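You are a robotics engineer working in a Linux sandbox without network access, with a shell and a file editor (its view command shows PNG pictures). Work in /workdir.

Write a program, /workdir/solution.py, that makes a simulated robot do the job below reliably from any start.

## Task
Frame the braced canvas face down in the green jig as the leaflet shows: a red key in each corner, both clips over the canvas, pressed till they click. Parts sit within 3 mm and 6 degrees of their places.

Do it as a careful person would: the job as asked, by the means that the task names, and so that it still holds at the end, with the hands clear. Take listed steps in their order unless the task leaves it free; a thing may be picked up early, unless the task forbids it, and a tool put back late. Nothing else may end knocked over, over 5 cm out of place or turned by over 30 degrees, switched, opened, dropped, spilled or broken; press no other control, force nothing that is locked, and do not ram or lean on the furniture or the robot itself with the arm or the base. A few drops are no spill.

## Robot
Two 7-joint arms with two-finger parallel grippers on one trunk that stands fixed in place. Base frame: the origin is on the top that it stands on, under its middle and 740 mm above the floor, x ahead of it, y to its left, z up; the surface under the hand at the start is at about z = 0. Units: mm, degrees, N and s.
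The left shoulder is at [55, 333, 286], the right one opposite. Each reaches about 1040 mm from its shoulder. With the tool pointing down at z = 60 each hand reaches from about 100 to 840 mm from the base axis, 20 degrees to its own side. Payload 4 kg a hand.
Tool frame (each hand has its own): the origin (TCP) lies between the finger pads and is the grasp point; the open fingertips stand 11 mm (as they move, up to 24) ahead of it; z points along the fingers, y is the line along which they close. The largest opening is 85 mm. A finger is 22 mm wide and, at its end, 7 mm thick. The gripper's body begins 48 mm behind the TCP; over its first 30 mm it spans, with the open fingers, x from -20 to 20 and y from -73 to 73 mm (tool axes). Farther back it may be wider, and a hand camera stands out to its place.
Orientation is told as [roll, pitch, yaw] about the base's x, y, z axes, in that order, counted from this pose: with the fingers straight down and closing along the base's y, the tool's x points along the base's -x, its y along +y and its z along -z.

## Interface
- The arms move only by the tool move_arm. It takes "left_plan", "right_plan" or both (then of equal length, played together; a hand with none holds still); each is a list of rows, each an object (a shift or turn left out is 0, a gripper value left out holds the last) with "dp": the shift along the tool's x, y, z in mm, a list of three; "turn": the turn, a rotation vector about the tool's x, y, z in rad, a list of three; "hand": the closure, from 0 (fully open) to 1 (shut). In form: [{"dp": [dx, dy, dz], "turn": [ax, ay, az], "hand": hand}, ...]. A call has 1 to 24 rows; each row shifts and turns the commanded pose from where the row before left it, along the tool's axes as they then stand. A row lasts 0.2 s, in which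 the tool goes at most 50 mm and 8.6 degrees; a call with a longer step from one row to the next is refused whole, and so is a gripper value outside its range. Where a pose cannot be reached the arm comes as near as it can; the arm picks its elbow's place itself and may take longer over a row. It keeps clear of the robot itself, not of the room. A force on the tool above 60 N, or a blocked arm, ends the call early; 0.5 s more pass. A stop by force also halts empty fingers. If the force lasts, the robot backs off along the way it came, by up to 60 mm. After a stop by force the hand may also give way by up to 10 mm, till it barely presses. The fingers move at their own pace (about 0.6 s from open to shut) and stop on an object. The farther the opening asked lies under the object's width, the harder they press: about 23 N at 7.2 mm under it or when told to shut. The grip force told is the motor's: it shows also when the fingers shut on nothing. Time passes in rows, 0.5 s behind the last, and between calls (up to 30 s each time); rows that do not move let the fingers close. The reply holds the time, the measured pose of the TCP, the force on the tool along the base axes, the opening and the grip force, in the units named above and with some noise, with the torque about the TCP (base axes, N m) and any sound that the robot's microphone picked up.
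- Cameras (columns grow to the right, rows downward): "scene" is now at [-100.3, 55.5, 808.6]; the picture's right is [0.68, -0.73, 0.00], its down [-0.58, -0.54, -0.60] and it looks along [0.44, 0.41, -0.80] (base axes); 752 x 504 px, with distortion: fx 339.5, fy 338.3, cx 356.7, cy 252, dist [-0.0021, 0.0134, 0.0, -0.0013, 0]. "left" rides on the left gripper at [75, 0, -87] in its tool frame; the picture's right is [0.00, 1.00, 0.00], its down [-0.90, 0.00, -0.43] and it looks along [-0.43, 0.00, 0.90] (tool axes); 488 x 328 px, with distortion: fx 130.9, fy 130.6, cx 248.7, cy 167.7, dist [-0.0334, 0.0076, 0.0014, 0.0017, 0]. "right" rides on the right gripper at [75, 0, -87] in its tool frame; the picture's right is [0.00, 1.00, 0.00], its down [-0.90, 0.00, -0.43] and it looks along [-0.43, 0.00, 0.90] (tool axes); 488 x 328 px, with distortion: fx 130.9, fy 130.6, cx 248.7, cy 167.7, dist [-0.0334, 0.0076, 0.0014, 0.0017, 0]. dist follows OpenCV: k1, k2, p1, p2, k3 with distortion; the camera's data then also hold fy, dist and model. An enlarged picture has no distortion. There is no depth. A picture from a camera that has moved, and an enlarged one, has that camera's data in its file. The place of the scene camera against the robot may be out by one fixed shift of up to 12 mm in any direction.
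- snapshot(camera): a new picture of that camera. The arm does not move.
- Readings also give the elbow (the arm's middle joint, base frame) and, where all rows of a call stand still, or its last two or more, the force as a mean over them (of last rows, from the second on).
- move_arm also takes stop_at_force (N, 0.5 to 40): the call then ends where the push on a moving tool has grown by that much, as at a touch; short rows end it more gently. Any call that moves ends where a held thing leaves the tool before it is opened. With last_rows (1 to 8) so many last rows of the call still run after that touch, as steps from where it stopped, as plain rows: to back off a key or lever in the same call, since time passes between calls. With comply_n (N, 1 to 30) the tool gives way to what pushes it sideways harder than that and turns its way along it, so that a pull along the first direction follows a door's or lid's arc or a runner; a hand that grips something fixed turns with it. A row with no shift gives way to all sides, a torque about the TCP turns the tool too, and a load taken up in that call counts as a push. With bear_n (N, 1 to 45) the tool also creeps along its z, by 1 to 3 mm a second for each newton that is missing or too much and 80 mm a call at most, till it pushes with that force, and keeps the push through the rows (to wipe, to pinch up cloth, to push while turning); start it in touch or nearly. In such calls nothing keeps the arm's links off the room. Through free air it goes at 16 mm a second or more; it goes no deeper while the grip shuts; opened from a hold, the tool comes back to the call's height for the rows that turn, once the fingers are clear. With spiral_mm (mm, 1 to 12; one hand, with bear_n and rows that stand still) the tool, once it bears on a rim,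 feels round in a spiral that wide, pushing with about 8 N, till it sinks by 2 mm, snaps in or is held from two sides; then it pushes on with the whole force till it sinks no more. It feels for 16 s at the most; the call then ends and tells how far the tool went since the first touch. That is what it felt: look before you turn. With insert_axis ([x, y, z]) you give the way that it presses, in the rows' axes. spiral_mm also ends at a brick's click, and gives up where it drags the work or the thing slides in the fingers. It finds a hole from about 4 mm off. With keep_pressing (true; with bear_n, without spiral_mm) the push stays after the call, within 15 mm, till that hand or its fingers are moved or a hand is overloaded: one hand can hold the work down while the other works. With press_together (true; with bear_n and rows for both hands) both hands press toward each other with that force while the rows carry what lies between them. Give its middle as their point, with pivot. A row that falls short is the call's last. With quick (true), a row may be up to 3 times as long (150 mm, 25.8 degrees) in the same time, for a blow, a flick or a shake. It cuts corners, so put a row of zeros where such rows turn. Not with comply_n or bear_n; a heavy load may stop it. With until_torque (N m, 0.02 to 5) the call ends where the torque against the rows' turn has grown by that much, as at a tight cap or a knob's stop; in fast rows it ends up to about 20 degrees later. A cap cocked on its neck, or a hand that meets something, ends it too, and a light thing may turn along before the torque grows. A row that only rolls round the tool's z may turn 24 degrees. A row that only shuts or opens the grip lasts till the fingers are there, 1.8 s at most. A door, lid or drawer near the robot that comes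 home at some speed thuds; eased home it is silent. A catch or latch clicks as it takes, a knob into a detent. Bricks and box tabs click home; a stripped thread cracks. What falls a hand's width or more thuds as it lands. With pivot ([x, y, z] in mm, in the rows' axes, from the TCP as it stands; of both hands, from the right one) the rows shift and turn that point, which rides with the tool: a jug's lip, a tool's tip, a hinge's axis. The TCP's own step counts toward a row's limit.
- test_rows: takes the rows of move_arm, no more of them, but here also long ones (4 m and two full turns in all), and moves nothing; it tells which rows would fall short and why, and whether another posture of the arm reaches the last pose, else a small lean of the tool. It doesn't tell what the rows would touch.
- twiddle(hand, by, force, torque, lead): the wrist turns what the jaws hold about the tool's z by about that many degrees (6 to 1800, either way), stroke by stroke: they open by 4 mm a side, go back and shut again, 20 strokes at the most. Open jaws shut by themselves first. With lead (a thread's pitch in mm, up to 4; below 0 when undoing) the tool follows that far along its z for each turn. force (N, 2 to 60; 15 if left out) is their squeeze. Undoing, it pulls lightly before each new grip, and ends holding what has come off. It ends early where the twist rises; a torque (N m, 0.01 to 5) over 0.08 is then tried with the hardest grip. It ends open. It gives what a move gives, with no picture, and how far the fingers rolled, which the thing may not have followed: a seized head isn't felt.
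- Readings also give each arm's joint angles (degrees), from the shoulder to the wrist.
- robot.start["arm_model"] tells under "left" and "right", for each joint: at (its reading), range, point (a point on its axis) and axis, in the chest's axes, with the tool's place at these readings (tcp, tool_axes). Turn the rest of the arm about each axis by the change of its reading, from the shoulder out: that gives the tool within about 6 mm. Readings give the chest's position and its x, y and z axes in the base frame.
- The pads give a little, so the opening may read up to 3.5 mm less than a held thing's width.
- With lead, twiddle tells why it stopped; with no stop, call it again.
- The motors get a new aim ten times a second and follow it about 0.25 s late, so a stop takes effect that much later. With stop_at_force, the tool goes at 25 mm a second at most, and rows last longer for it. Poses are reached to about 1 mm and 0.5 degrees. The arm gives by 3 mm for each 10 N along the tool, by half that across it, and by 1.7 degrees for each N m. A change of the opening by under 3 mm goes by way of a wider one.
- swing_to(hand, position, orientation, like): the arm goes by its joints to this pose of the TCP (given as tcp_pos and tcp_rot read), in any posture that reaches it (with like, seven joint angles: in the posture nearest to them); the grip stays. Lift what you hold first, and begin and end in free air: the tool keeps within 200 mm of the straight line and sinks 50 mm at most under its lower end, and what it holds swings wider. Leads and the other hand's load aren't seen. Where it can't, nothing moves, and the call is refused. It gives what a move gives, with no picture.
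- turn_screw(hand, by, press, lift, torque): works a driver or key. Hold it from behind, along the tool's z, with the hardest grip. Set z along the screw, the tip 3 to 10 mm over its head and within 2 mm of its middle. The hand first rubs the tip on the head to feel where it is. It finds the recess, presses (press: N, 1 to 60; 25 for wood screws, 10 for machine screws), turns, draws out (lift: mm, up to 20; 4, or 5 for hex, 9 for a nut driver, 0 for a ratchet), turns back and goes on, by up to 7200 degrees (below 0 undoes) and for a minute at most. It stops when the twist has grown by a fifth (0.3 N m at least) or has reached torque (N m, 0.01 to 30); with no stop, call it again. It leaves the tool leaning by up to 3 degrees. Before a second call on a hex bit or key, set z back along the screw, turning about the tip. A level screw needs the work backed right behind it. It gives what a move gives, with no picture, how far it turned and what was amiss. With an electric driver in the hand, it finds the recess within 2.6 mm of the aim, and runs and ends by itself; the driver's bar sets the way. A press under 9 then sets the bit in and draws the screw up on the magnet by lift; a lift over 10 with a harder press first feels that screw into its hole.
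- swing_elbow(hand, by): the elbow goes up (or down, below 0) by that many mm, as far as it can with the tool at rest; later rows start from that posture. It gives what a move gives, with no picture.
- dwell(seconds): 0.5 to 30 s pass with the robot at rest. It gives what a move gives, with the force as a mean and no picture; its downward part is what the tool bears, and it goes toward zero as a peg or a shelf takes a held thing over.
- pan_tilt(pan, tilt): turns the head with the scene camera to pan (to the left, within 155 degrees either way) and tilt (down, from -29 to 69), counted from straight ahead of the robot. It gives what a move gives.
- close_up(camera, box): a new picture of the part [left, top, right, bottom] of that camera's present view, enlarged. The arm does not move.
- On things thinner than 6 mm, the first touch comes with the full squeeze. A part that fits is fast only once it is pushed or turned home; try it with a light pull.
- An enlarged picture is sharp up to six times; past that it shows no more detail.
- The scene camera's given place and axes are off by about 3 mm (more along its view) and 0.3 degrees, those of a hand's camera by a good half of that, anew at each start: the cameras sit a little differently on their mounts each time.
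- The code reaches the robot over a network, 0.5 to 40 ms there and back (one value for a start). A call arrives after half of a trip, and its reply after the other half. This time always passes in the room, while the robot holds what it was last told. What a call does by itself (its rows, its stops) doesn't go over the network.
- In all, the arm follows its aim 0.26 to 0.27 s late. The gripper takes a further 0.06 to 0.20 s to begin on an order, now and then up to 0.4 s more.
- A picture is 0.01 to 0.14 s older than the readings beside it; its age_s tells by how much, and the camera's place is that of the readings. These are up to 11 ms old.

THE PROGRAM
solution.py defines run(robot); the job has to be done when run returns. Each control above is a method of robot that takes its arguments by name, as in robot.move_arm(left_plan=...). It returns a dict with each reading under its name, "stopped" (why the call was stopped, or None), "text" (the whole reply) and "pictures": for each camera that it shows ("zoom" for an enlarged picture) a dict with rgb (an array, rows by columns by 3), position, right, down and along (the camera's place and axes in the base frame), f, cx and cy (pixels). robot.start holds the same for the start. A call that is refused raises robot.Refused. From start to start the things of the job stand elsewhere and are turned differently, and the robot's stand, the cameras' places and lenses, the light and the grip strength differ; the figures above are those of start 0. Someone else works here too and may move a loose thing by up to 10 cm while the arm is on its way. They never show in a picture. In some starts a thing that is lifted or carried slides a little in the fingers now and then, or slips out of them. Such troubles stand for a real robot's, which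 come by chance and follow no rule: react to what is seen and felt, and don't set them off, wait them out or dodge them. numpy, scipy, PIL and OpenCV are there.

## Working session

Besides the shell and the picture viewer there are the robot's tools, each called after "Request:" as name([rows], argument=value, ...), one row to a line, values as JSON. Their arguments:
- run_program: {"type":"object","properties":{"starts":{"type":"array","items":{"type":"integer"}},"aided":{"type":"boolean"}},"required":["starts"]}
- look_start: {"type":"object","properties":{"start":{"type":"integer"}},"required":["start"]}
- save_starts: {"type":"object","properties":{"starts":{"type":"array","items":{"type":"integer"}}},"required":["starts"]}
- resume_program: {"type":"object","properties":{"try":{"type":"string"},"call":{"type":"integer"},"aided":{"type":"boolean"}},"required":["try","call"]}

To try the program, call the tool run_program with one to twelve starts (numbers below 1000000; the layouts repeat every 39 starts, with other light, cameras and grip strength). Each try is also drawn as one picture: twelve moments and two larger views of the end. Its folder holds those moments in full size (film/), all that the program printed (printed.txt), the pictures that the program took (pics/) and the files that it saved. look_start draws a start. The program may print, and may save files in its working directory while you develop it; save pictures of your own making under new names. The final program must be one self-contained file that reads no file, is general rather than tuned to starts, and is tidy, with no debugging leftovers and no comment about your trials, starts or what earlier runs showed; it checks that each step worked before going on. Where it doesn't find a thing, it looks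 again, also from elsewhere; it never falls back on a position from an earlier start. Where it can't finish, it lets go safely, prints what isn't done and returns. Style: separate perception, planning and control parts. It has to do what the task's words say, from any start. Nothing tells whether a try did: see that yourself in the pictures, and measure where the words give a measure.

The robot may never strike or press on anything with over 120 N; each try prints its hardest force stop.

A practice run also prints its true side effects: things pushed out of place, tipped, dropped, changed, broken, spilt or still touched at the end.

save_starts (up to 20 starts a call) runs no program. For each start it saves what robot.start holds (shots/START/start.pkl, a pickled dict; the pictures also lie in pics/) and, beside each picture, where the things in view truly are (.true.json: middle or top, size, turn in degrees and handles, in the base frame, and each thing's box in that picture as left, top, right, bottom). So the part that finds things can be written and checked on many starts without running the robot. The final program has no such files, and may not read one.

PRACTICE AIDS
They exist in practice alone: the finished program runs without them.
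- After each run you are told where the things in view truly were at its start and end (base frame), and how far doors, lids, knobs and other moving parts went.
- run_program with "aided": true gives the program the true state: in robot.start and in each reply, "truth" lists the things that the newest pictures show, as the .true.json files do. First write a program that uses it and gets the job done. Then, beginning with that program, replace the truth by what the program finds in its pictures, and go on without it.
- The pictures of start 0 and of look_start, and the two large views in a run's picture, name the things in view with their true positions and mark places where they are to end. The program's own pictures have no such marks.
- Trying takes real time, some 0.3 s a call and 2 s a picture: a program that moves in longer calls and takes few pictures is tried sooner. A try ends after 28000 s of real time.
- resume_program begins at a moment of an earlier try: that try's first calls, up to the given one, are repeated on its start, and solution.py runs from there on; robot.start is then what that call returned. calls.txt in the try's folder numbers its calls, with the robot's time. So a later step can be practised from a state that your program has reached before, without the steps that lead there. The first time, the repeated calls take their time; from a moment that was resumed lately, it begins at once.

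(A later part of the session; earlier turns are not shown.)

```bash
cd /workdir; cat src/00_head.py src/10_models.py src/20_fit.py
```

```text
"""Frames the braced canvas in the green jig, in the order of the leaflet.

Layout of this file: geometry, part models, perception, planning, control, the job.
Lengths are in mm and angles in radians; a pose is a 4 x 4 matrix.
"""
import itertools
import re
from dataclasses import dataclass, replace
from functools import cached_property, lru_cache

import cv2
import numpy as np
from scipy import fft, ndimage
from scipy.optimize import linprog
from scipy.sparse.csgraph import dijkstra
from scipy.spatial import ConvexHull
from scipy.spatial.distance import cdist
from scipy.spatial.transform import Rotation

DEG = np.pi / 180
UP = np.array([0.0, 0.0, 1.0])


class Trouble(Exception):
    """A step did not work out; the message tells why."""


class Hopeless(Trouble):
    """Trying again would not help."""


# ======================================================================================
# Geometry
# ======================================================================================

def rigid(shift=(0, 0, 0), turn=(0, 0, 0)):
    """The pose with this shift and this rotation vector."""
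    pose = np.eye(4)
    pose[:3, :3] = Rotation.from_rotvec(turn).as_matrix()
    pose[:3, 3] = shift
    return pose


def flat(x, y, z=0.0, yaw=0.0):
    """A level pose."""
    return rigid((x, y, z), (0, 0, yaw))


def shifted(pose, by):
    """The pose moved along the base axes."""
    return rigid(by) @ pose


def inverse(pose):
    return np.linalg.inv(pose)


def apply(pose, points):
    return np.asarray(points, float) @ pose[:3, :3].T + pose[:3, 3]


def place_of(pose):
    return pose[:3, 3]


def yaw_of(pose):
    return np.arctan2(pose[1, 0], pose[0, 0])


def turn_of(pose):
    return Rotation.from_matrix(pose[:3, :3]).as_rotvec()


def levelled(pose, z):
    return flat(pose[0, 3], pose[1, 3], z, yaw_of(pose))


def gap_between(a, b):
    """Distance and angle between two poses."""
    return norm(place_of(a) - place_of(b)), norm(turn_of(inverse(a) @ b))


def norm(vectors):
    return np.linalg.norm(vectors, axis=-1)


def unit(vectors):
    return vectors / np.maximum(norm(vectors), 1e-9)[..., None]


def wrap(angle):
    return (angle + np.pi) % (2 * np.pi) - np.pi


def at_height(outline, z):
    return np.c_[outline, np.full(len(outline), float(z))]


def rectangle(x0, x1, y0, y1):
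    x0, x1 = sorted((x0, x1))
    y0, y1 = sorted((y0, y1))
    return np.array([(x0, y0), (x1, y0), (x1, y1), (x0, y1)], float)


def circle(radius, x=0.0, y=0.0, corners=24):
    angles = np.arange(corners) * 2 * np.pi / corners
    return np.c_[x + radius * np.cos(angles), y + radius * np.sin(angles)]


def inset(outline, by):
    """An anticlockwise outline with each side moved inward."""
    along = unit(np.roll(outline, -1, 0) - outline)
    inward = np.c_[-along[:, 1], along[:, 0]]
    before = np.roll(inward, 1, 0)
    return outline + by * (inward + before) / (1 + (inward * before).sum(1))[:, None]


def prism(outline, z0, z1):
    return np.vstack([at_height(outline, z0), at_height(outline, z1)])


class Solid:
    """A convex body, kept as the planes that bound it."""

    def __init__(self, corners, planes=None):
        self.corners = np.asarray(corners, float)
        if planes is None:
            planes = np.unique(ConvexHull(self.corners).equations.round(5), axis=0)
        self.planes = planes

    def moved(self, pose):
        return Solid(apply(pose, self.corners), self.planes @ inverse(pose))

    def grown(self, by):
        return Solid(self.corners, self.planes - [0, 0, 0, by])

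    def points(self, spacing):
        """Points on the lines between the corners."""
        points = np.vstack([np.linspace(a, b, int(norm(b - a) / spacing) + 2)
                            for a, b in itertools.combinations(self.corners, 2)])
        _, kept = np.unique(np.round(points / spacing), axis=0, return_index=True)
        return np.vstack([self.corners, points[kept]])

    def distance(self, points):
        """A lower bound of the distance to the points; below 0 inside."""
        return (points @ self.planes[:, :3].T + self.planes[:, 3]).max(-1)

    def top(self, points):
        """How high the body reaches over each point; 0 beside it."""
        roof = self.planes[self.planes[:, 2] > 0.1]
        z = (-(points[:, :2] @ roof[:, :2].T + roof[:, 3]) / roof[:, 2]).min(1)
        return np.where(self.distance(np.c_[points[:, :2], z]) < 0.01, z, 0)

    def hides(self, points, eye):
        """Whether the body stands between each point and the eye."""
        start = points @ self.planes[:, :3].T + self.planes[:, 3]
        rate = (self.planes[:, :3] @ eye + self.planes[:, 3]) - start
        rate = np.where(np.abs(rate) < 1e-9, 1e-9, rate)
        crossing = -start / rate
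        enter = np.where(rate < 0, crossing, 0).max(1)
        leave = np.where(rate > 0, crossing, 1).min(1)
        return np.maximum(enter, 0) < np.minimum(leave, 1)


class Balls:
    """A body made of balls."""

    def __init__(self, centres, radii):
        self.centres = np.asarray(centres, float)
        self.radii = np.broadcast_to(radii, len(self.centres))

    @classmethod
    def along(cls, start, end, radius):
        count = int(2 * norm(np.subtract(end, start)) / radius) + 2
        return cls(np.linspace(start, end, count), radius)

    @classmethod
    def joined(cls, bodies):
        return cls(np.vstack([body.centres for body in bodies]), np.hstack([body.radii for body in bodies]))

    def distance(self, points):
        return (cdist(points.reshape(-1, 3), self.centres) - self.radii).min(1).reshape(points.shape[:-1])

    def hides(self, points, eye):
        rays, centres = points - eye, self.centres - eye
        length = norm(rays)[:, None]
        ahead = (rays / length) @ centres.T
        nearest = ahead.clip(0, length)
        return np.any((centres ** 2).sum(1) - 2 * nearest * ahead + nearest ** 2 < self.radii ** 2, 1)


class Shape:
    """What a camera sees of a thing (edges) and what it takes up (solids)."""

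    def __init__(self, cue, period=2 * np.pi):
        self.cue = cue                      # the colour measure in which its edges show
        self.period = period                # the turn about z after which it looks the same
        self.details = []                   # (point, radius): the places worth a close look
        self.telling = 1.0                  # the share of that radius within which its edges tell it from others
        self.plan = []                      # (outline, height): what it is sought by from above
        self.edges = np.zeros((0, 4, 3))    # two ends and the normals of the two faces
        self.sharp = np.zeros(0, bool)      # shows also where it is no part of the silhouette
        self.solids = []

    def add_edges(self, a, b, normal_a, normal_b, sharp):
        rows = np.stack(np.broadcast_arrays(a, b, normal_a, normal_b), 1)
        self.edges = np.concatenate([self.edges, rows])
        self.sharp = np.r_[self.sharp, np.full(len(rows), sharp)]

    def add_mark(self, outline, z, closed=True):
        """An outline on a face that looks up."""
        ring = at_height(outline, z)
        ends = (ring, np.roll(ring, -1, 0)) if closed else (ring[:-1], ring[1:])
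        self.add_edges(*ends, UP, UP, True)

    def add_loft(self, rings, sharp_rings=(), sharp_ribs=False):
        """The edges of a body through rings of corners, each anticlockwise about the way to the next."""
        first, last = (unit(np.cross(ring, np.roll(ring, -1, 0)).sum(0)) for ring in (rings[0], rings[-1]))
        sides = [unit(np.cross(np.roll(low, -1, 0) - low, high - low)) for low, high in zip(rings, rings[1:])]
        faces = [-first] + sides + [last]
        for i, ring in enumerate(rings):
            self.add_edges(ring, np.roll(ring, -1, 0), faces[i], faces[i + 1], i in sharp_rings)
        for low, high, side in zip(rings, rings[1:], sides):
            self.add_edges(low, high, np.roll(side, 1, 0), side, sharp_ribs)

    def add_tower(self, levels, sharp_rings=()):
        """A convex body through (outline, height) levels, from the bottom up."""
        rings = [at_height(outline, z) for outline, z in levels]
        self.add_loft(rings, sharp_rings)
        self.solids.append(Solid(np.vstack(rings)))

    def toppled(self, middle, *turns):
        """The same thing as it lies after these turns, with its point `middle` over the origin."""
        pose = rigid(-np.array(middle))
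        for turn in turns:
            pose = rigid(turn=np.multiply(turn, DEG)) @ pose
        pose = shifted(pose, -self.corners_at(pose)[:, 2].min() * UP)
        shape = Shape(self.cue, self.period)
        shape.edges = np.concatenate([apply(pose, self.edges[:, :2]), self.edges[:, 2:] @ pose[:3, :3].T], 1)
        shape.sharp, shape.solids = self.sharp, self.solids_at(pose)
        shape.details = [(apply(pose, point), radius) for point, radius in self.details]
        if self.small:
            shape.plan = [(corners[ConvexHull(corners[:, :2]).vertices, :2], corners[:, 2].mean().round())
                          for corners in (solid.corners for solid in shape.solids)]
        else:
            upper = [np.linspace(a, b, int(abs(b[2] - a[2]) / 18) + 2) for a, b, *normals in shape.edges
                     if max(normal[2] for normal in normals) > 0.6 and norm(b[:2] - a[:2]) > 30]
            shape.plan = [(np.array([a[:2], b[:2]]), 5.5 * round((a[2] + b[2]) / 11))
                          for edge in upper for a, b in zip(edge, edge[1:])]
        return shape

    @cached_property
    def radius(self):
        return norm(self.corners_at(np.eye(4))[:, :2]).max()

    @property
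    def small(self):
        """Whether it has to be seen enlarged to be sure of it."""
        return self.radius < 50

    @property
    def like_turns(self):
        """The turns about z after which it looks the same."""
        return [flat(0, 0, 0, yaw) for yaw in np.arange(0, 2 * np.pi, self.period)]

    @cached_property
    def skin(self):
        """Points all over the shape, no more than a few mm apart."""
        return np.vstack([solid.points(self.radius / 10 + 2) for solid in self.solids])

    def gap_between(self, a, b):
        """Distance and turn between two level poses, leaving out turns after which it looks the same."""
        repeats = 2 * np.pi / self.period
        return norm(place_of(a) - place_of(b)), abs(wrap(repeats * (yaw_of(a) - yaw_of(b)))) / repeats

    def solids_at(self, pose):
        return [solid.moved(pose) for solid in self.solids]

    def corners_at(self, pose):
        return apply(pose, np.vstack([solid.corners for solid in self.solids]))


# ======================================================================================
# Part models. Each part's origin is on its underside, with z up as it lies in the frame.
# ======================================================================================

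BOARD_HALF = (147.4, 121.5)     # the jig's board; x runs along the long mouldings
BOARD_TOP = 12.0
NEST_HALF = (124.9, 99.7)       # the inner faces of its corner blocks
BLOCK_WIDTH, BLOCK_REACH, BLOCK_HEIGHT = 14.0, 40.0, 12.7
BLOCK_BEVEL = (2.0, 3.6)        # inward, downward
SCREW_X, SCREW_RADIUS = 139.0, 4.0

FRAME_HALF = (123.9, 98.5)      # half the lengths of the long and the short mouldings
MOULDING_WIDTH, MOULDING_HEIGHT = 34.0, 22.0
FRAME_TOP = BOARD_TOP + MOULDING_HEIGHT
LIP_WIDTH, LIP_HEIGHT = 7.0, 6.5
POCKET_ALONG = 24.0             # from the tip of a mitre to the middle of its pocket
POCKET = (11.2, 7.0, 4.0)       # reach from the mitre, half width there, half width at the mitre
POCKET_DEPTH = 15.5
PIN_Y, PIN_RADIUS, PIN_HEIGHT = 3.0, 2.5, 7.0

KEY = (10.9, 6.1, 3.35)         # half length, half width at the ends, half width at the waist
KEY_HEIGHT = 15.0
KEY_BEVEL = (1.2, 2.2)          # inward, along the height; it is the same either way up

CANVAS_HALF, CANVAS_HEIGHT = (88.9, 63.5), 14.8
CANVAS_BAR, BRACE_WIDTH, CLOTH = 20.0, 17.8, 1.0

CLIP_RADIUS, CLIP_HEIGHT, CLIP_BEVEL = 7.75, 15.6, 0.45
TONGUE = (30.4, 5.7, 2.0)       # reach along y, half width, thickness

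LEAFLET = (210.0, 145.0, 265.0, 193.0)      # half width, lean of the top edge, height, depth

QUADRANTS = ((1, 1), (-1, 1), (-1, -1), (1, -1))


def jig_shape():
    shape = Shape("green", np.pi)
    (bx, by), (nx, ny) = BOARD_HALF, NEST_HALF
    board = rectangle(-bx, bx, -by, by)
    shape.add_tower([(board, 0), (board, BOARD_TOP)])
    shape.plan = [(board, BOARD_TOP)]
    shape.details = [((sx * nx, sy * ny, BOARD_TOP), 48) for sx, sy in QUADRANTS]
    top = BOARD_TOP + BLOCK_HEIGHT
    for sx, sy in QUADRANTS:
        across = rectangle(sx * nx, sx * (nx + BLOCK_WIDTH),
                           sy * (ny - BLOCK_REACH), sy * (ny + BLOCK_WIDTH))
        along = rectangle(sx * (nx - BLOCK_REACH), sx * nx, sy * ny, sy * (ny + BLOCK_WIDTH))
        for block in (across, along):
            shape.add_tower([(block, BOARD_TOP), (block, top - BLOCK_BEVEL[1]),
                             (inset(block, BLOCK_BEVEL[0]), top)])
    for x in (-SCREW_X, SCREW_X):
        shape.add_mark(circle(SCREW_RADIUS, x, corners=16), BOARD_TOP + 0.3)
    return shape


def mitred(half_length, width):
    """Outline of a moulding whose outer face is at y = -MOULDING_WIDTH / 2."""
    y = -MOULDING_WIDTH / 2
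    return np.array([(-half_length, y), (half_length, y),
                     (half_length - width, y + width), (width - half_length, y + width)])


def moulding_shape(half_length, with_pin):
    shape = Shape("gold")
    body = mitred(half_length, MOULDING_WIDTH)
    foot = mitred(half_length, MOULDING_WIDTH + LIP_WIDTH)
    reach, wide, narrow = POCKET
    along, inward = np.array([-1, 1]) / 2 ** 0.5, np.array([-1, -1]) / 2 ** 0.5
    pocket = np.array([body[1] + (POCKET_ALONG + a) * along + b * inward
                       for a, b in ((-narrow, 0), (-wide, reach), (wide, reach), (narrow, 0))])
    end = np.vstack([body[1], pocket, body[2]])
    top = np.vstack([end, end[::-1] * [-1, 1]])
    shape.add_mark(top, MOULDING_HEIGHT)
    shape.plan = [(top, MOULDING_HEIGHT)]
    shape.details = [((s * (half_length - 20), 0, MOULDING_HEIGHT), 38) for s in (-1, 1)]
    shape.telling = 0.44
    shape.solids += [Solid(prism(body, 0, MOULDING_HEIGHT)), Solid(prism(foot, 0, LIP_HEIGHT))]
    if with_pin:
        pin = circle(PIN_RADIUS, 0, PIN_Y, corners=8)
        shape.solids.append(Solid(prism(pin, MOULDING_HEIGHT, MOULDING_HEIGHT + PIN_HEIGHT)))
    return shape


def rolled_moulding(upright, angle):
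    """A moulding that has rolled from its back toward its outer side by an angle. It is set up again toward -y."""
    outer, inner, lip = -MOULDING_WIDTH / 2, MOULDING_WIDTH / 2, MOULDING_WIDTH / 2 + LIP_WIDTH
    profile = np.array([(outer, 0), (lip, 0), (lip, LIP_HEIGHT), (inner, LIP_HEIGHT),
                        (inner, MOULDING_HEIGHT), (outer, MOULDING_HEIGHT)])
    reach = upright.solids[0].corners[:, 0].max() - (profile[:, 0] - outer)
< truncated lines 372-482 >
...), opening / 2
    solids = [Solid(prism(rectangle(-38, 38, -43, 43), -142, -62)),
              Solid(prism(rectangle(-20, 20, -30, 30), -62, -48))]
    for s in (-1, 1):
        def slice_at(z, half, y0, y1):
            return at_height(rectangle(-half, half, s * y0, s * y1), z)
        root = tip - PAD_LENGTH
        solids += [
            Solid(np.vstack([slice_at(z, PAD_HALF_WIDTH, inner, inner + PAD_THICKNESS)
                             for z in (root, tip)])),
            Solid(np.vstack([slice_at(z, 8, inner + 2, inner + 15) for z in (root, tip - 7)])),
            Solid(np.vstack([slice_at(root + 4, 19, inner, inner + 18),
                             slice_at(root - 18, 19, max(inner - 18, 0), inner + 34),
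                             slice_at(-62, 19, 0, 66 + opening / 12),
                             slice_at(-85, 19, 0, 66 + opening / 12)]))]
    return solids


# ======================================================================================
# Perception, part 1: pictures, and fitting a thing's edges to them
# ======================================================================================

ALL_MOVES = np.eye(6)                   # twists: shifts along and turns about x, y, z
LEVEL_MOVES = ALL_MOVES[[0, 1, 5]]      # those of a thing that lies on a surface


def camera_pose(picture):
    """The pose whose columns are the picture's right, down and along."""
    axes = np.column_stack([picture["right"], picture["down"], picture["along"]])
    return rigid(picture["position"], Rotation.from_matrix(axes).as_rotvec())


class View:
    """A picture, the pose it was taken from, and the bodies that stood in the way."""

    def __init__(self, picture, pose, occluders=()):
        self.rgb = np.asarray(picture["rgb"])
        self.size = np.array(self.rgb.shape[1::-1])
        self.focal = np.array([picture["f"], picture.get("fy", picture["f"])])
        self.centre = np.array([picture["cx"], picture["cy"]]) - 0.5
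        self.pose = pose
        self.occluders = list(occluders)
        self._images = {}

    @property
    def eye(self):
        return place_of(self.pose)

    @cached_property
    def white(self):
        """The brightest colour in the picture."""
        return np.percentile(self.rgb[::2, ::2], 99.7, axis=(0, 1))

    def project(self, points):
        """Pixels of the points; far outside the picture for those behind the camera."""
        local = (np.asarray(points, float) - self.eye) @ self.pose[:3, :3]
        depth = local[..., 2:]
        return np.where(depth > 5, local[..., :2] / np.maximum(depth, 5), 9.0).clip(-9, 9) * self.focal + self.centre

    def contains(self, pixels, border=0):
        return np.all((pixels >= border) & (pixels <= self.size - 1 - border), -1)

    def sees(self, points, border=0, others=()):
        seen = self.contains(self.project(points), border)
        for body in itertools.chain(self.occluders, others):
            if not seen.any():
                break
            seen[seen] = ~body.hides(points[seen], self.eye)
        return seen

    def pixels_per_mm(self, points):
        return self.focal[0] / np.maximum((points - self.eye) @ self.pose[:3, 2], 20)

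    def colours(self, points):
        return sample(self.rgb.astype(np.float32), self.project(points))

    def cue(self, name):
        if name not in self._images:
            self._images[name] = colour_cue(self.rgb, name)
        return self._images[name]

    def edge_field(self, name, blur):
        key = name, round(blur, 1)
        if key not in self._images:
            self._images[key] = edge_field(self.cue(name), key[1])
        return self._images[key]


def sample(image, pixels):
    """Bilinear values of an image at an array of (column, row)."""
    grid = np.asarray(pixels, np.float32).reshape(len(pixels), -1, 2)
    values = cv2.remap(image, grid[..., 0], grid[..., 1], cv2.INTER_LINEAR, borderMode=cv2.BORDER_REPLICATE)
    return values.reshape(pixels.shape[:-1] + (-1,))


def colour_cue(rgb, name):
    """Channels, free of the overall brightness, in which a kind of edge stands out."""
    image = cv2.GaussianBlur(rgb.astype(np.float32), (0, 0), 0.6)
    r, g, b = np.moveaxis(image, -1, 0)
    grey = (r + g + b) / 3
    level = cv2.GaussianBlur(grey, (0, 0), 6) + 12
    if name == "red":
        channels = [np.maximum(r - 1.25 * g - 4, 0) / level]
    elif name == "green":
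        channels = [2.5 * (g - r) / level]
    elif name == "dark":
        channels = [np.log(grey + 8), 3 * cv2.GaussianBlur(np.log((b + 8) / (r + 8)), (0, 0), 1)]
    else:
        channels = [grey / level, 0.7 * (r - b) / level]
    return np.stack(channels, -1)


def edge_field(cue, blur, valid=np.s_[:]):
    """At each pixel, the direction across an edge (doubled angle) times its strength from 0 to 1."""
    gx, gy = (cv2.Sobel(cue, cv2.CV_32F, *order, scale=1 / 8).reshape(cue.shape) for order in ((1, 0), (0, 1)))
    tensor = np.stack([(gx * gx - gy * gy).sum(-1), 2 * (gx * gy).sum(-1), (gx * gx + gy * gy).sum(-1)], -1)
    tensor = cv2.GaussianBlur(tensor, (0, 0), 0.8)
    energy = tensor[..., 2]
    grain = max(6 * float(np.median(energy[valid].ravel()[::7])), 0.012 ** 2)
    scale = energy + grain + 0.5 * cv2.GaussianBlur(energy, (0, 0), 4)
    return cv2.GaussianBlur(tensor[..., :2] / scale[..., None], (0, 0), blur) * float(np.sqrt(1 + blur * blur / 2))


class EdgePoints:
    """Points along those edges of a shape that one view shows."""

    def __init__(self, shape, pose, view, others=(), spacing=6.0):
        a, b, normal_a, normal_b = np.moveaxis(shape.edges, 1, 0)
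        to_eye = apply(inverse(pose), view.eye) - (a + b) / 2
        front_a, front_b = (normal_a * to_eye).sum(1) > 0, (normal_b * to_eye).sum(1) > 0
        shown = (front_a != front_b) | (shape.sharp & front_a & front_b)
        a, b = a[shown], b[shown]
        pixels = norm(b - a) * view.focal[0] / norm(to_eye[shown])
        counts = np.clip(np.round(pixels / spacing), 1, 150).astype(int)
        edge = np.repeat(np.arange(len(a)), counts)
        share = (np.arange(len(edge)) - (np.cumsum(counts) - counts)[edge] + 0.5) / counts[edge]
        points = apply(pose, a[edge] + share[:, None] * (b - a)[edge])
        along = view.project(points + 0.1 * unit(b - a)[edge] @ pose[:3, :3].T) - view.project(points)
        own = [solid.grown(-0.15) for solid in shape.solids_at(pose)]
        keep = view.sees(points, 4, itertools.chain(own, others))
        keep &= norm(along) > 0.03 * view.pixels_per_mm(points)
        self.view, self.points = view, points[keep]
        self.pixels = view.project(self.points)
        self.along = unit(along[keep])
        self.across = self.along[:, ::-1] * [-1, 1]

    def __len__(self):
        return len(self.points)

    def flow(self, twists, pivot):
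        """Pixel motion (point, twist, 2) for each unit twist about the pivot."""
        step = 1e-3 * (twists[:, :3] + np.cross(twists[:, 3:], self.points[:, None] - pivot))
        return (self.view.project(self.points[:, None] + step) - self.pixels[:, None]) * 1e3

    def rates(self, twists, pivot):
        """The part of that motion which goes across the edges."""
        return np.einsum("ntk,nk->nt", self.flow(twists, pivot), self.across)

    def match(self, cue, reach):
        """Offset across each edge, in pixels, to the best step near it, and how clear that is."""
        offsets = np.arange(-reach - 2, reach + 2.01, 0.5)
        lines = self.pixels[:, None] + offsets[:, None] * self.across[:, None]
        profile = sum(sample(self.view.cue(cue), lines + t * self.along[:, None]) for t in range(-2, 3)) / 5
        energy = (np.gradient(profile, 0.5, axis=1) ** 2).sum(-1)
        strength = np.sqrt(ndimage.gaussian_filter1d(energy, 2.0 if cue == "dark" else 1.0, axis=1))
        is_peak = strength >= ndimage.maximum_filter1d(strength, 3, axis=1)
        is_peak[:, :2] = is_peak[:, -2:] = False
        best = np.argmax(strength * is_peak * np.exp(-0.5 * (offsets / reach) ** 2), 1).clip(1, len(offsets) - 2)
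        rows = np.arange(len(best))
        before, peak, after = (strength[rows, best + i] for i in (-1, 0, 1))
        offset = offsets[best] + 0.25 * (before - after) / np.minimum(before - 2 * peak + after, -1e-9)
        clarity = is_peak[rows, best] * peak ** 2 / (peak ** 2 + 0.015 ** 2)
        return np.where(clarity > 0, offset, 0), clarity

    def doubled_angle(self):
        nx, ny = self.across.T
        return np.c_[nx * nx - ny * ny, 2 * nx * ny]

    def agreement(self, cue):
        """For each point: near 1 if the picture has an edge that runs the same way there, about 0 if not."""
        return (sample(self.view.edge_field(cue, 1.0), self.pixels[:, None])[:, 0] * self.doubled_angle()).sum(1)


def edges_in(views, shape, pose, others=()):
    return [sight for sight in (EdgePoints(shape, pose, view, others) for view in views) if len(sight)]


@dataclass
class Fit:
    """A thing's pose, its edge points that were in sight (in its own frame), and how well the pictures show each."""
    shape: Shape
    pose: np.ndarray
    points: np.ndarray
    found: np.ndarray

    @classmethod
    def judged(cls, shape, pose, views, others=()):
        sights = edges_in(views, shape, pose, others)
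        points = np.vstack([np.zeros((0, 3))] + [sight.points for sight in sights])
        found = np.hstack([[]] + [sight.agreement(shape.cue) for sight in sights])
        return cls(shape, pose, apply(inverse(pose), points), found)

    @property
    def score(self):
        return self.found.sum() / (len(self.found) + 3)

    @property
    def detail_scores(self):
        """The scores of those of the shape's details that were in sight."""
        near = [norm(self.points - point) < self.shape.telling * radius for point, radius in self.shape.details]
        return [self.found[chosen].sum() / (chosen.sum() + 3) for chosen in near if chosen.sum() > 12]


def twisted(pose, twist, pivot):
    return rigid(pivot + twist[:3], twist[3:]) @ shifted(pose, -pivot)


def in_axes(frame, twists):
    """Twists given in the axes of a frame, in base axes."""
    return (twists.reshape(-1, 3) @ frame[:3, :3].T).reshape(-1, 6)


def vote(shape, pose, views, reach, turns, others=(), steps=8, twists=LEVEL_MOVES):
    """The pose whose edges the views bear out best, over a grid of two shifts and the turns."""
    step = reach / steps
    axis = np.arange(-steps, steps + 1) * step
    shifts = np.stack(np.meshgrid(axis, axis), -1).reshape(-1, 2).astype(np.float32)
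    best = (-np.inf, pose)
    for turn in turns:
        turned = twisted(pose, turn * twists[2], place_of(pose))
        total, count = np.zeros(len(shifts)), 8
        for view in views:
            blur = float(np.clip(0.5 * step * view.pixels_per_mm(place_of(pose)), 1, 12))
            found = EdgePoints(shape, turned, view, others, spacing=max(5, 2 * blur))
            if len(found):
                moved = found.pixels[:, None] + shifts @ found.flow(twists[:2], place_of(pose))
                values = sample(view.edge_field(shape.cue, blur), moved) * view.contains(moved)[..., None]
                total += np.einsum("nsk,nk->s", values, found.doubled_angle())
                count += len(found)
        i = np.argmax(total - 1e-6 * norm(shifts))
        if total[i] / count - 1e-6 * abs(turn) > best[0]:
            best = (total[i] / count - 1e-6 * abs(turn), shifted(turned, shifts[i] @ twists[:2, :3]))
    return best[1]


def robust_step(rates, offset, clarity, width, slack, moved):
    """The step that best explains the edges' offsets; `slack` is how far each unknown may be out."""
    step = np.zeros(len(slack))
    for _ in range(5):
        weight = clarity / (1 + ((offset - rates @ step) / (0.4 * width)) ** 2) ** 2 / 4
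        normal = rates.T @ (weight[:, None] * rates) + np.diag(1 / slack ** 2)
        step = np.linalg.solve(normal, rates.T @ (weight * offset) - moved / slack ** 2)
    return step


def refine(shape, pose, views, others=(), twists=LEVEL_MOVES, slack=(5.0, 5.0, 0.1), reach=6.0):
    """Moves the pose by the twists till its edges lie on those in the views."""
    pivot, moved = place_of(pose), np.zeros(len(twists))
    for width in (reach, 0.6 * reach, max(0.35 * reach, 2.0), 2.0, 2.0):
        sights = edges_in(views, shape, pose, others)
        if not sights:
            break
        offset, clarity = np.hstack([sight.match(shape.cue, width) for sight in sights])
        rates = np.vstack([sight.rates(twists, pivot) for sight in sights])
        step = robust_step(rates, offset, clarity, width, np.array(slack), moved)
        moved += step
        pose = twisted(pose, step @ twists, pivot)
    return Fit.judged(shape, pose, views, others)


def align(shape, pose, views, reach, turn, others=(), twists=LEVEL_MOVES):
    """Votes from coarse to fine within `reach` and `turn` of the pose."""
    scale = max(view.pixels_per_mm(place_of(pose)) for view in views)
    while True:
        step = max(reach / 8, 1.5 / scale)
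        count = int(np.ceil(turn * shape.radius / (2 * step)))
        pose = vote(shape, pose, views, reach, np.linspace(-turn, turn, 2 * count + 1), others,
                    max(1, round(reach / step)), twists)
        if step * scale < 3.5:
            return pose
        reach, turn = 2.5 * step, min(turn, 4 * step / shape.radius)


def locate(shape, pose, views, reach, turn, others=(), height=0.0, tilt=0.0):
    """Where a thing is that is within `reach` and `turn` about z of the pose; it may be out in height and tilt too."""
    slack = np.array([5.0, 5.0, height, tilt, tilt, 0.1])
    pose = align(shape, pose, views, reach, turn, others)
    return refine(shape, pose, views, others, ALL_MOVES[slack > 0], slack[slack > 0])


def fit_mount(shape, pose, views, others=()):
    """How a hand camera sits on its mount, from its views of a level thing at several turns of the hand.

    Gives the correction of the camera's pose, which the views have then taken on, and the thing's fit.
    """
    slack = np.r_[8, 8, 0.1, np.full(3, 2.0), np.full(3, 0.4 * DEG)]
    correction, moved = np.eye(4), np.zeros(9)
    for width in (14, 10, 7, 5, 3, 2, 2, 2):
        sights = edges_in(views, shape, pose, others)
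        if not sights:
            break
        offset, clarity = np.hstack([sight.match(shape.cue, width) for sight in sights])
        rates = np.vstack([np.c_[sight.rates(LEVEL_MOVES, place_of(pose)),
                                 -sight.rates(in_axes(sight.view.pose, ALL_MOVES), sight.view.eye)]
                           for sight in sights])
        step = robust_step(rates, offset, clarity, width, slack, moved)
        moved += step
        pose = twisted(pose, step[:3] @ LEVEL_MOVES, place_of(pose))
        change = rigid(step[3:6], step[6:])
        correction = correction @ change
        for view in views:
            view.pose = view.pose @ change
    return correction, Fit.judged(shape, pose, views, others)
```

```bash
cd /workdir; sed -n 84,217p src/10_models.py; cat src/30_search.py src/35_world.py
```

```text
def rolled_moulding(upright, angle):
    """A moulding that has rolled from its back toward its outer side by an angle. It is set up again toward -y."""
    outer, inner, lip = -MOULDING_WIDTH / 2, MOULDING_WIDTH / 2, MOULDING_WIDTH / 2 + LIP_WIDTH
    profile = np.array([(outer, 0), (lip, 0), (lip, LIP_HEIGHT), (inner, LIP_HEIGHT),
                        (inner, MOULDING_HEIGHT), (outer, MOULDING_HEIGHT)])
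    reach = upright.solids[0].corners[:, 0].max() - (profile[:, 0] - outer)
    shape = Shape(upright.cue)
    shape.add_loft([np.c_[-reach, profile], np.c_[reach, profile]], (0, 1), True)
    shape.solids = upright.solids
    shape.details = [((x, 0, MOULDING_HEIGHT / 2), radius) for (x, _, _), radius in upright.details]
    return shape.toppled((0, LIP_WIDTH / 2, MOULDING_HEIGHT / 2), (0, 180, 0), (angle, 0, 0), (0, 0, 180 * (angle < -45)))


def key_shape():
    shape = Shape("red", np.pi)
    a, b, c = KEY
    bow = np.array([(a, -b), (a, b), (0, c), (-a, b), (-a, -b), (0, -c)])
    face, bevel = inset(bow, KEY_BEVEL[0]), KEY_BEVEL[1]
    levels = [(face, 0), (bow, bevel), (bow, KEY_HEIGHT - bevel), (face, KEY_HEIGHT)]
    shape.add_loft([at_height(outline, z) for outline, z in levels])
    shape.plan = [(bow, KEY_HEIGHT / 2)]
    shape.details = [((0, 0, KEY_HEIGHT), 26)]
    for wing in ([0, 1, 2, 5], [2, 3, 4, 5]):
        shape.solids.append(Solid(np.vstack([at_height(o[wing], z) for o, z in levels])))
    return shape


def canvas_shape():
    shape = Shape("any", np.pi)
    (cx, cy), bar, brace = CANVAS_HALF, CANVAS_BAR, BRACE_WIDTH / 2
    outer, inner = rectangle(-cx, cx, -cy, cy), rectangle(bar - cx, cx - bar, bar - cy, cy - bar)
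    shape.plan = [(outline, CANVAS_HEIGHT) for outline in
                  (outer, inner, rectangle(-brace, brace, bar - cy, cy - bar))]
    shape.details = [((sx * (cx - bar), sy * (cy - bar), CANVAS_HEIGHT), 45) for sx, sy in QUADRANTS]
    shape.add_mark(outer, CANVAS_HEIGHT)
    shape.add_mark(inner, CANVAS_HEIGHT)
    shape.solids.append(Solid(prism(outer, 0, CLOTH)))
    shape.solids.append(Solid(prism(rectangle(-brace, brace, -cy, cy), 0, CANVAS_HEIGHT)))
    for s in (-1, 1):
        shape.add_mark(np.array([(s * brace, bar - cy), (s * brace, cy - bar)]), CANVAS_HEIGHT, False)
        for outline in (rectangle(s * cx, s * (cx - bar), -cy, cy),
                        rectangle(-cx, cx, s * cy, s * (cy - bar))):
            shape.solids.append(Solid(prism(outline, 0, CANVAS_HEIGHT)))
    return shape


def clip_shape():
    shape = Shape("dark")
    knob = circle(CLIP_RADIUS, corners=32)
    shape.add_tower([(knob, 0), (knob, CLIP_HEIGHT - CLIP_BEVEL), (inset(knob, CLIP_BEVEL), CLIP_HEIGHT)], (2,))
    reach, half, thickness = TONGUE
    tongue = rectangle(-half, half, 4, reach)
    shape.add_tower([(tongue, 0.3), (tongue, thickness)])
    shape.plan = [(knob, CLIP_HEIGHT), (rectangle(-half, half, CLIP_RADIUS, reach), thickness)]
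    shape.details = [((0, 10, 5), 32)]
    return shape


def leaflet_shape():
    """A board that leans back, away from its foot edge along x, with a prop behind it."""
    shape = Shape("any")
    half, lean, height, depth = LEAFLET
    face = np.array([(-half, 0, 0), (half, 0, 0), (half, lean, height), (-half, lean, height)])
    normal = unit(np.array([0, -height, lean]))
    shape.add_edges(face, np.roll(face, -1, 0), normal, normal, True)
    shape.solids.append(Solid(np.vstack([face, (-half, depth, 0), (half, depth, 0)])))
    return shape


JIG, STANDING_LEAFLET = jig_shape(), leaflet_shape()
SHAPES = {"long moulding": moulding_shape(FRAME_HALF[0], True),
          "short moulding": moulding_shape(FRAME_HALF[1], False),
          "canvas": canvas_shape(), "key": key_shape(), "clip": clip_shape()}
MOULDINGS = ("long moulding", "short moulding")

# Toppled parts. A quarter turn about y that lifts their +x end sets them up again, or a step toward it.
KEY_MIDDLE, CLIP_MIDDLE = (0, 0, KEY_HEIGHT / 2), (0, 0, CLIP_HEIGHT / 2)
KEY_ON_SIDE = SHAPES["key"].toppled(KEY_MIDDLE, (0, 0, 90), (0, 90, 0))
KEY_ON_END = SHAPES["key"].toppled(KEY_MIDDLE, (0, 90, 0))
CLIPS_ON_SIDE = [SHAPES["clip"].toppled(CLIP_MIDDLE, (0, 0, yaw), (0, 90, 0)) for yaw in (-3.7, 183.7)]
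CLIP_ON_TOP = SHAPES["clip"].toppled(CLIP_MIDDLE, (0, 180, 0), (0, 0, -90))
ROLLED = {kind: [rolled_moulding(SHAPES[kind], angle) for angle in angles]
          for kind, angles in (("long moulding", (90, 20, -30, -65.7)), ("short moulding", (90, 0, -65.7)))}
TOPPLED = {"key": [KEY_ON_SIDE, KEY_ON_END], "clip": CLIPS_ON_SIDE + [CLIP_ON_TOP], **ROLLED}
LIES = {kind: [shape] + TOPPLED.get(kind, []) for kind, shape in SHAPES.items()}


def frame_places():
    """For each kind of part, in the order of the leaflet, its places in the jig."""
    x, y = np.subtract(FRAME_HALF, MOULDING_WIDTH / 2)
    key_x, key_y = np.subtract(FRAME_HALF, POCKET_ALONG / 2 ** 0.5)
    long_ones = [flat(0, -y, BOARD_TOP), flat(0, y, BOARD_TOP, np.pi)]
    return {"long moulding": long_ones,
            "short moulding": [flat(s * x, 0, BOARD_TOP, s * np.pi / 2) for s in (-1, 1)],
            "key": [flat(sx * key_x, sy * key_y, FRAME_TOP - POCKET_DEPTH, -sx * sy * np.pi / 4)
                    for sx, sy in QUADRANTS],
            "canvas": [flat(0, 0, BOARD_TOP + LIP_HEIGHT)],
            "clip": [pose @ flat(0, PIN_Y, MOULDING_HEIGHT) for pose in long_ones]}


PLACES = frame_places()
CARRIERS = {"key": 2, "canvas": 4, "clip": 1}       # on how many mouldings a part rests

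# The gripper, in the tool frame.
FULL_OPENING = 85.3
PAD_HALF_WIDTH, PAD_THICKNESS, PAD_LENGTH = 11.0, 7.0, 38.0


def fingertip(opening):
    """How far the fingertips stand ahead of the TCP; they ride on a parallel linkage."""
    return np.sqrt(57.15 ** 2 - (opening / 2 - 4.9) ** 2) - 32.9


@lru_cache(maxsize=None)
def gripper_solids(opening):
    """The body, the palm, and each finger's pad, back and links."""
    tip, inner = fingertip(opening), opening / 2
    solids = [Solid(prism(rectangle(-38, 38, -43, 43), -142, -62)),
              Solid(prism(rectangle(-20, 20, -30, 30), -62, -48))]
    for s in (-1, 1):
        def slice_at(z, half, y0, y1):
            return at_height(rectangle(-half, half, s * y0, s * y1), z)
        root = tip - PAD_LENGTH
        solids += [
            Solid(np.vstack([slice_at(z, PAD_HALF_WIDTH, inner, inner + PAD_THICKNESS)
                             for z in (root, tip)])),
            Solid(np.vstack([slice_at(z, 8, inner + 2, inner + 15) for z in (root, tip - 7)])),
            Solid(np.vstack([slice_at(root + 4, 19, inner, inner + 18),
                             slice_at(root - 18, 19, max(inner - 18, 0), inner + 34),
                             slice_at(-62, 19, 0, 66 + opening / 12),
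                             slice_at(-85, 19, 0, 66 + opening / 12)]))]
    return solids


# ======================================================================================
# Perception, part 2: searching the table from above
# ======================================================================================

class Chart:
    """A grid over a level area, onto which views are laid."""

    def __init__(self, frame, low, high, cell):
        self.frame, self.cell = frame @ flat(*low), cell
        self.size = np.ceil(np.subtract(high, low) / cell).astype(int)

    def points(self, cells, z):
        return apply(self.frame, at_height(np.asarray(cells) * self.cell, z))

    def laid(self, view, image, z):
        """The image of a view as seen from above at height z, and how much each cell of it counts."""
        to_camera = inverse(view.pose) @ self.frame @ flat(0, 0, z) @ np.diag([self.cell, self.cell, 1, 1])
        lens = np.array([(view.focal[0], 0, view.centre[0]), (0, view.focal[1], view.centre[1]), (0, 0, 1)])
        coarse = np.maximum(self.size // 6, 2)
        axes = [(np.arange(n) + 0.5) * size / n - 0.5 for n, size in zip(coarse, self.size)]
        points = self.points(np.stack(np.meshgrid(*axes), -1).reshape(-1, 2), z)
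        seen = view.sees(points, border=3)
        if not seen.any():
            return None, None
        detail = self.cell * view.focal[0] / norm(points - view.eye)
        blur = 0.4 * np.median(detail[seen])
        image = cv2.warpPerspective(cv2.GaussianBlur(image, (0, 0), blur), lens @ to_camera[:3, [0, 1, 3]],
                                    tuple(self.size), flags=cv2.INTER_LINEAR | cv2.WARP_INVERSE_MAP,
                                    borderMode=cv2.BORDER_REPLICATE)
        weight = (seen * np.minimum(detail, 1) ** 2).reshape(coarse[::-1]).astype(np.float32)
        return image.reshape(*self.size[::-1], -1), cv2.resize(weight, tuple(self.size))

    def edges(self, views, cue, z, blur):
        """The edge field of all views together, as complex numbers."""
        total, weights = np.zeros((*self.size[::-1], 2), np.float32), np.float32(1e-3)
        for view in views:
            image, weight = self.laid(view, view.cue(cue), z)
            if image is not None:
                x, y, w, h = cv2.boundingRect((weight > 0).astype(np.uint8))
                part = np.s_[y:y + h, x:x + w]
                total[part] += weight[part][..., None] * edge_field(image[part], blur, weight[part] > 0)
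                weights = weights + weight
        return (total[..., 0] + 1j * total[..., 1]) / weights

    def matches(self, shape, views, count, z=0.0):
        """The level poses, best first, at which the shape's plan agrees with the edges in the views."""
        radius = max(norm(outline).max() for outline, _ in shape.plan)
        padded = [fft.next_fast_len(int(n + radius / self.cell)) for n in self.size[::-1]]
        layers = {}
        for outline, height in shape.plan:
            layers.setdefault(height, []).append(along_outline(outline, self.cell))
        layers = [(fft.fft2(self.edges(views, shape.cue, z + height, 1.2), padded), *np.hstack(parts))
                  for height, parts in layers.items()]
        total = sum(len(places) for _, places, _ in layers)
        best, best_yaw = np.full(padded, -1, np.float32), np.zeros(padded, np.float32)
        for yaw in np.linspace(0, shape.period, int(shape.period * radius / self.cell / 2.5), endpoint=False):
            spectrum = 0
            for edges, places, directions in layers:
                cells, stencil = places * np.exp(1j * yaw) / self.cell, np.zeros(padded, np.complex64)
                np.add.at(stencil, (np.round(cells.imag).astype(int), np.round(cells.real).astype(int)),
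                          -(directions * np.exp(1j * yaw)) ** 2)
                spectrum = spectrum + edges * fft.fft2(stencil).conj()
            score = fft.ifft2(spectrum).real / total
            best_yaw[score > best] = yaw
            best = np.maximum(best, score)
        return self.peaks(best[:self.size[1], :self.size[0]].copy(), best_yaw, radius, count, z)

    def peaks(self, scores, yaws, radius, count, z):
        """(score, pose) of the best cells. Each one lowers those in line with it, which share its long edges."""
        found = []
        for _ in range(count):
            row, column = np.unravel_index(np.argmax(scores), scores.shape)
            pose = flat(column * self.cell, row * self.cell, z, yaws[row, column])
            found.append((float(scores[row, column]), self.frame @ pose))
            ends = (apply(pose, [(-radius, 0, 0), (radius, 0, 0)])[:, :2] / self.cell).astype(int).tolist()
            scores[cv2.line(np.zeros(scores.shape, np.uint8), *ends, 1, int(24 / self.cell)) > 0] *= 0.8
            cv2.circle(scores, (int(column), int(row)), int(16 / self.cell), -1, -1)
        return found


def along_outline(outline, spacing):
    """Places and directions along a closed outline, as complex numbers."""
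    ring = np.r_[outline, outline[:1]] @ [1, 1j]
    run = np.r_[0, np.cumsum(np.abs(np.diff(ring)))]
    at = np.arange(spacing / 2, run[-1], spacing)
    sides = np.diff(ring)[np.searchsorted(run, at) - 1]
    return np.array([np.interp(at, run, ring), sides / np.abs(sides)])


# ======================================================================================
# Perception, part 3: what is known of the table
# ======================================================================================

TABLE_RIGHT = 680.0     # how far to the right of the jig its parts are sought
OWN_RIGHT = 440.0       # up to where nothing of other people's work lies
LOW_RIGHT = 610.0       # up to where nothing tall stands
DOUBT = 8.0             # by how much a wall or the leaflet may be nearer than it seems
TOLERANCE = (2.6, 4 * DEG)      # how far from its place a part may sit
TABLE = Solid(prism(rectangle(-3000, 3000, -3000, 3000), -100, 0))


@dataclass(eq=False)
class Part:
    kind: str
    shape: Shape            # upright or toppled
    pose: np.ndarray
    place: int = None       # which of its kind's places it has been fitted to
    rough: bool = True      # not yet measured from near by
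    wear: float = 0.0       # grows with each try at it, so that the others get their turn

    @property
    def toppled(self):
        return self.shape is not SHAPES[self.kind]

    @property
    def rolled(self):
        """Whether it is a toppled moulding."""
        return self.shape in ROLLED.get(self.kind, ())

    @property
    def astray(self):
        """Whether it is toppled or lies on something."""
        return self.toppled or self.pose[2, 3] > 1

    def solids(self):
        return self.shape.solids_at(self.pose)


def overlaps(shape, pose, bodies):
    core = apply(pose, shape.skin * [0.7, 0.5, 0] + 3 * UP)
    return any(body.distance(core).min() <= 0 for body in bodies)


class World:
    """The jig's frame has x to the right and y toward the leaflet; the walls are square to it."""

    def __init__(self):
        self.jig = self.leaflet = None
        self.left = self.front = self.back = None
        self.parts = []         # those that lie somewhere

    def loose(self, kind):
        return [part for part in self.parts if part.kind == kind and part.place is None]

    def fitted(self, *kinds):
        return [part for part in self.parts if part.kind in kinds and part.place is not None]

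    def missing(self, kind):
        return len(PLACES[kind]) - len(self.loose(kind)) - len(self.fitted(kind))

    def open_places(self, kind):
        return sorted(set(range(len(PLACES[kind]))) - {part.place for part in self.fitted(kind)})

    def next_kind(self):
        return next(filter(self.open_places, PLACES), None)

    def nominal(self, kind, place):
        return self.jig @ PLACES[kind][place]

    def in_place(self, part, place):
        distance, angle = part.shape.gap_between(part.pose, self.nominal(part.kind, place))
        return distance < TOLERANCE[0] and angle < TOLERANCE[1] and not part.toppled

    def has_twin(self, kind, pose):
        """Whether a part of the kind is known to lie there already; one key may lie on another that is fitted."""
        known = self.loose(kind) if kind == "key" else self.loose(kind) + self.fitted(kind)
        return any(norm(part.pose[:2, 3] - pose[:2, 3]) < 14 for part in known)

    def carriers(self, kind, place):
        """The mouldings that a part rests on in its place."""
        point = place_of(self.nominal(kind, place))
        mouldings = self.fitted(*MOULDINGS)
        return sorted(mouldings, key=lambda part: part.solids()[0].distance(point))[:CARRIERS.get(kind, 0)]

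    def seat(self, kind, place):
        """A place, moved along with the mouldings that it is on."""
        pose = self.nominal(kind, place)
        moves = [inverse(pose) @ part.pose @ inverse(self.nominal(part.kind, part.place)) @ pose
                 for part in self.carriers(kind, place)] or [np.eye(4)]
        x, y, yaw = np.mean([(move[0, 3], move[1, 3], yaw_of(move)) for move in moves], 0)
        return pose @ flat(x, y, 0, yaw)

    def things(self, without=None, near=None, within=np.inf):
        """The solids of the jig and the parts; with `near`, of those about that point."""
        bodies = [(JIG, self.jig)] + [(part.shape, part.pose) for part in self.parts if part is not without]
        solids = [solid for shape, pose in bodies for solid in shape.solids_at(pose)]
        return [solid for solid in solids if near is None or solid.distance(near) < within]

    def crowded_out(self, shape, pose):
        """The known parts that cannot be where they were seen if a part lies at the pose."""
        return [part for part in self.parts if overlaps(shape, pose, part.solids())]

    def has_room(self, shape, pose):
        """Whether a part could lie at the pose. A large one may have pushed small loose ones aside."""
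        return not overlaps(shape, pose, JIG.solids_at(self.jig) + self.leaflet_solids()) and all(
            part.shape.small and not shape.small and part.place is None for part in self.crowded_out(shape, pose))

    def settled(self, shape, pose):
        """How a part comes to rest on the table and the things if it is let down over the pose."""
        level = levelled(pose, 0)
        points = shape.skin * np.r_[1 - 2.5 / np.abs(shape.skin[:, :2]).max(0), 1]
        lifts = np.max([solid.top(apply(level, points)) for solid in self.things()], 0) - points[:, 2]
        if lifts.max() < 0.1:
            return level
        # The lowest plane that lifts each point enough: its height, and its slopes split by their sign.
        terms = np.c_[np.ones(len(points)), points[:, :2], -points[:, :2]]
        plane = linprog([1] + [1.5] * 4, -terms, -lifts, bounds=[(0, None)] + [(0, 0.5)] * 4).x
        along_x, along_y = np.arctan(plane[1:3] - plane[3:])
        return level @ rigid(plane[0] * UP, (along_y, -along_x, 0))

    def leaflet_solids(self):
        return [] if self.leaflet is None else STANDING_LEAFLET.solids_at(self.leaflet)

    def furniture(self):
        """The walls, the leaflet, and room on the right for other people's work and a leaflet leaning behind it."""
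        def box(x0, x1, y0, y1, height, lean=0.0):
            foot, top = rectangle(x0, x1, y0, y1), rectangle(x0, x1, y0 + lean, y1)
            return Solid(np.vstack([at_height(foot, 0), at_height(top, height)])).moved(self.jig)
        far = 3000
        right = max([LOW_RIGHT] + [(inverse(self.jig) @ part.pose)[0, 3] + 110 for part in self.parts])
        bodies = self.leaflet_solids() + [box(-far, self.left, -far, far, far), box(-far, far, self.back, far, far)]
        return [body.grown(DOUBT) for body in bodies] + [box(right, far, self.front, self.back, 160),
                                                         box(right + 30, far, 60, self.back, 280, LEAFLET[1])]

    def height(self):
        """How high the jig and the parts stand."""
        return max([FRAME_TOP] + [part.shape.corners_at(part.pose)[:, 2].max() for part in self.parts])

    def table_points(self, spacing=16.0):
        x, y = np.meshgrid(np.arange(self.left + spacing, TABLE_RIGHT, spacing),
                           np.arange(self.front + spacing, self.back, spacing))
        return apply(self.jig, np.c_[x.ravel(), y.ravel(), np.zeros(x.size)])

    def thickest(self, points, radius):
        """Which of the points make up the largest crowd; those beside the jig count most."""
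        weights = np.exp(-norm((apply(inverse(self.jig), points) - (-100, -40, 0)) / (620, 300, 1)) ** 4)
        crowd = cdist(points[::len(points) // 300 + 1], points) < radius
        return crowd[np.argmax(crowd @ weights)]

    def move_all(self, change):
        """Moves what was seen so far by a level change of pose."""
        self.jig, self.leaflet = change @ self.jig, change @ self.leaflet
        for part in self.parts:
            part.pose = change @ part.pose

    def chart_over(self, points, margin, cell):
        local = apply(inverse(self.jig), points)[:, :2]
        low = np.maximum(local.min(0) - margin, (self.left, self.front))
        return Chart(self.jig, low, np.minimum(local.max(0) + margin, (TABLE_RIGHT, self.back)), cell)
```

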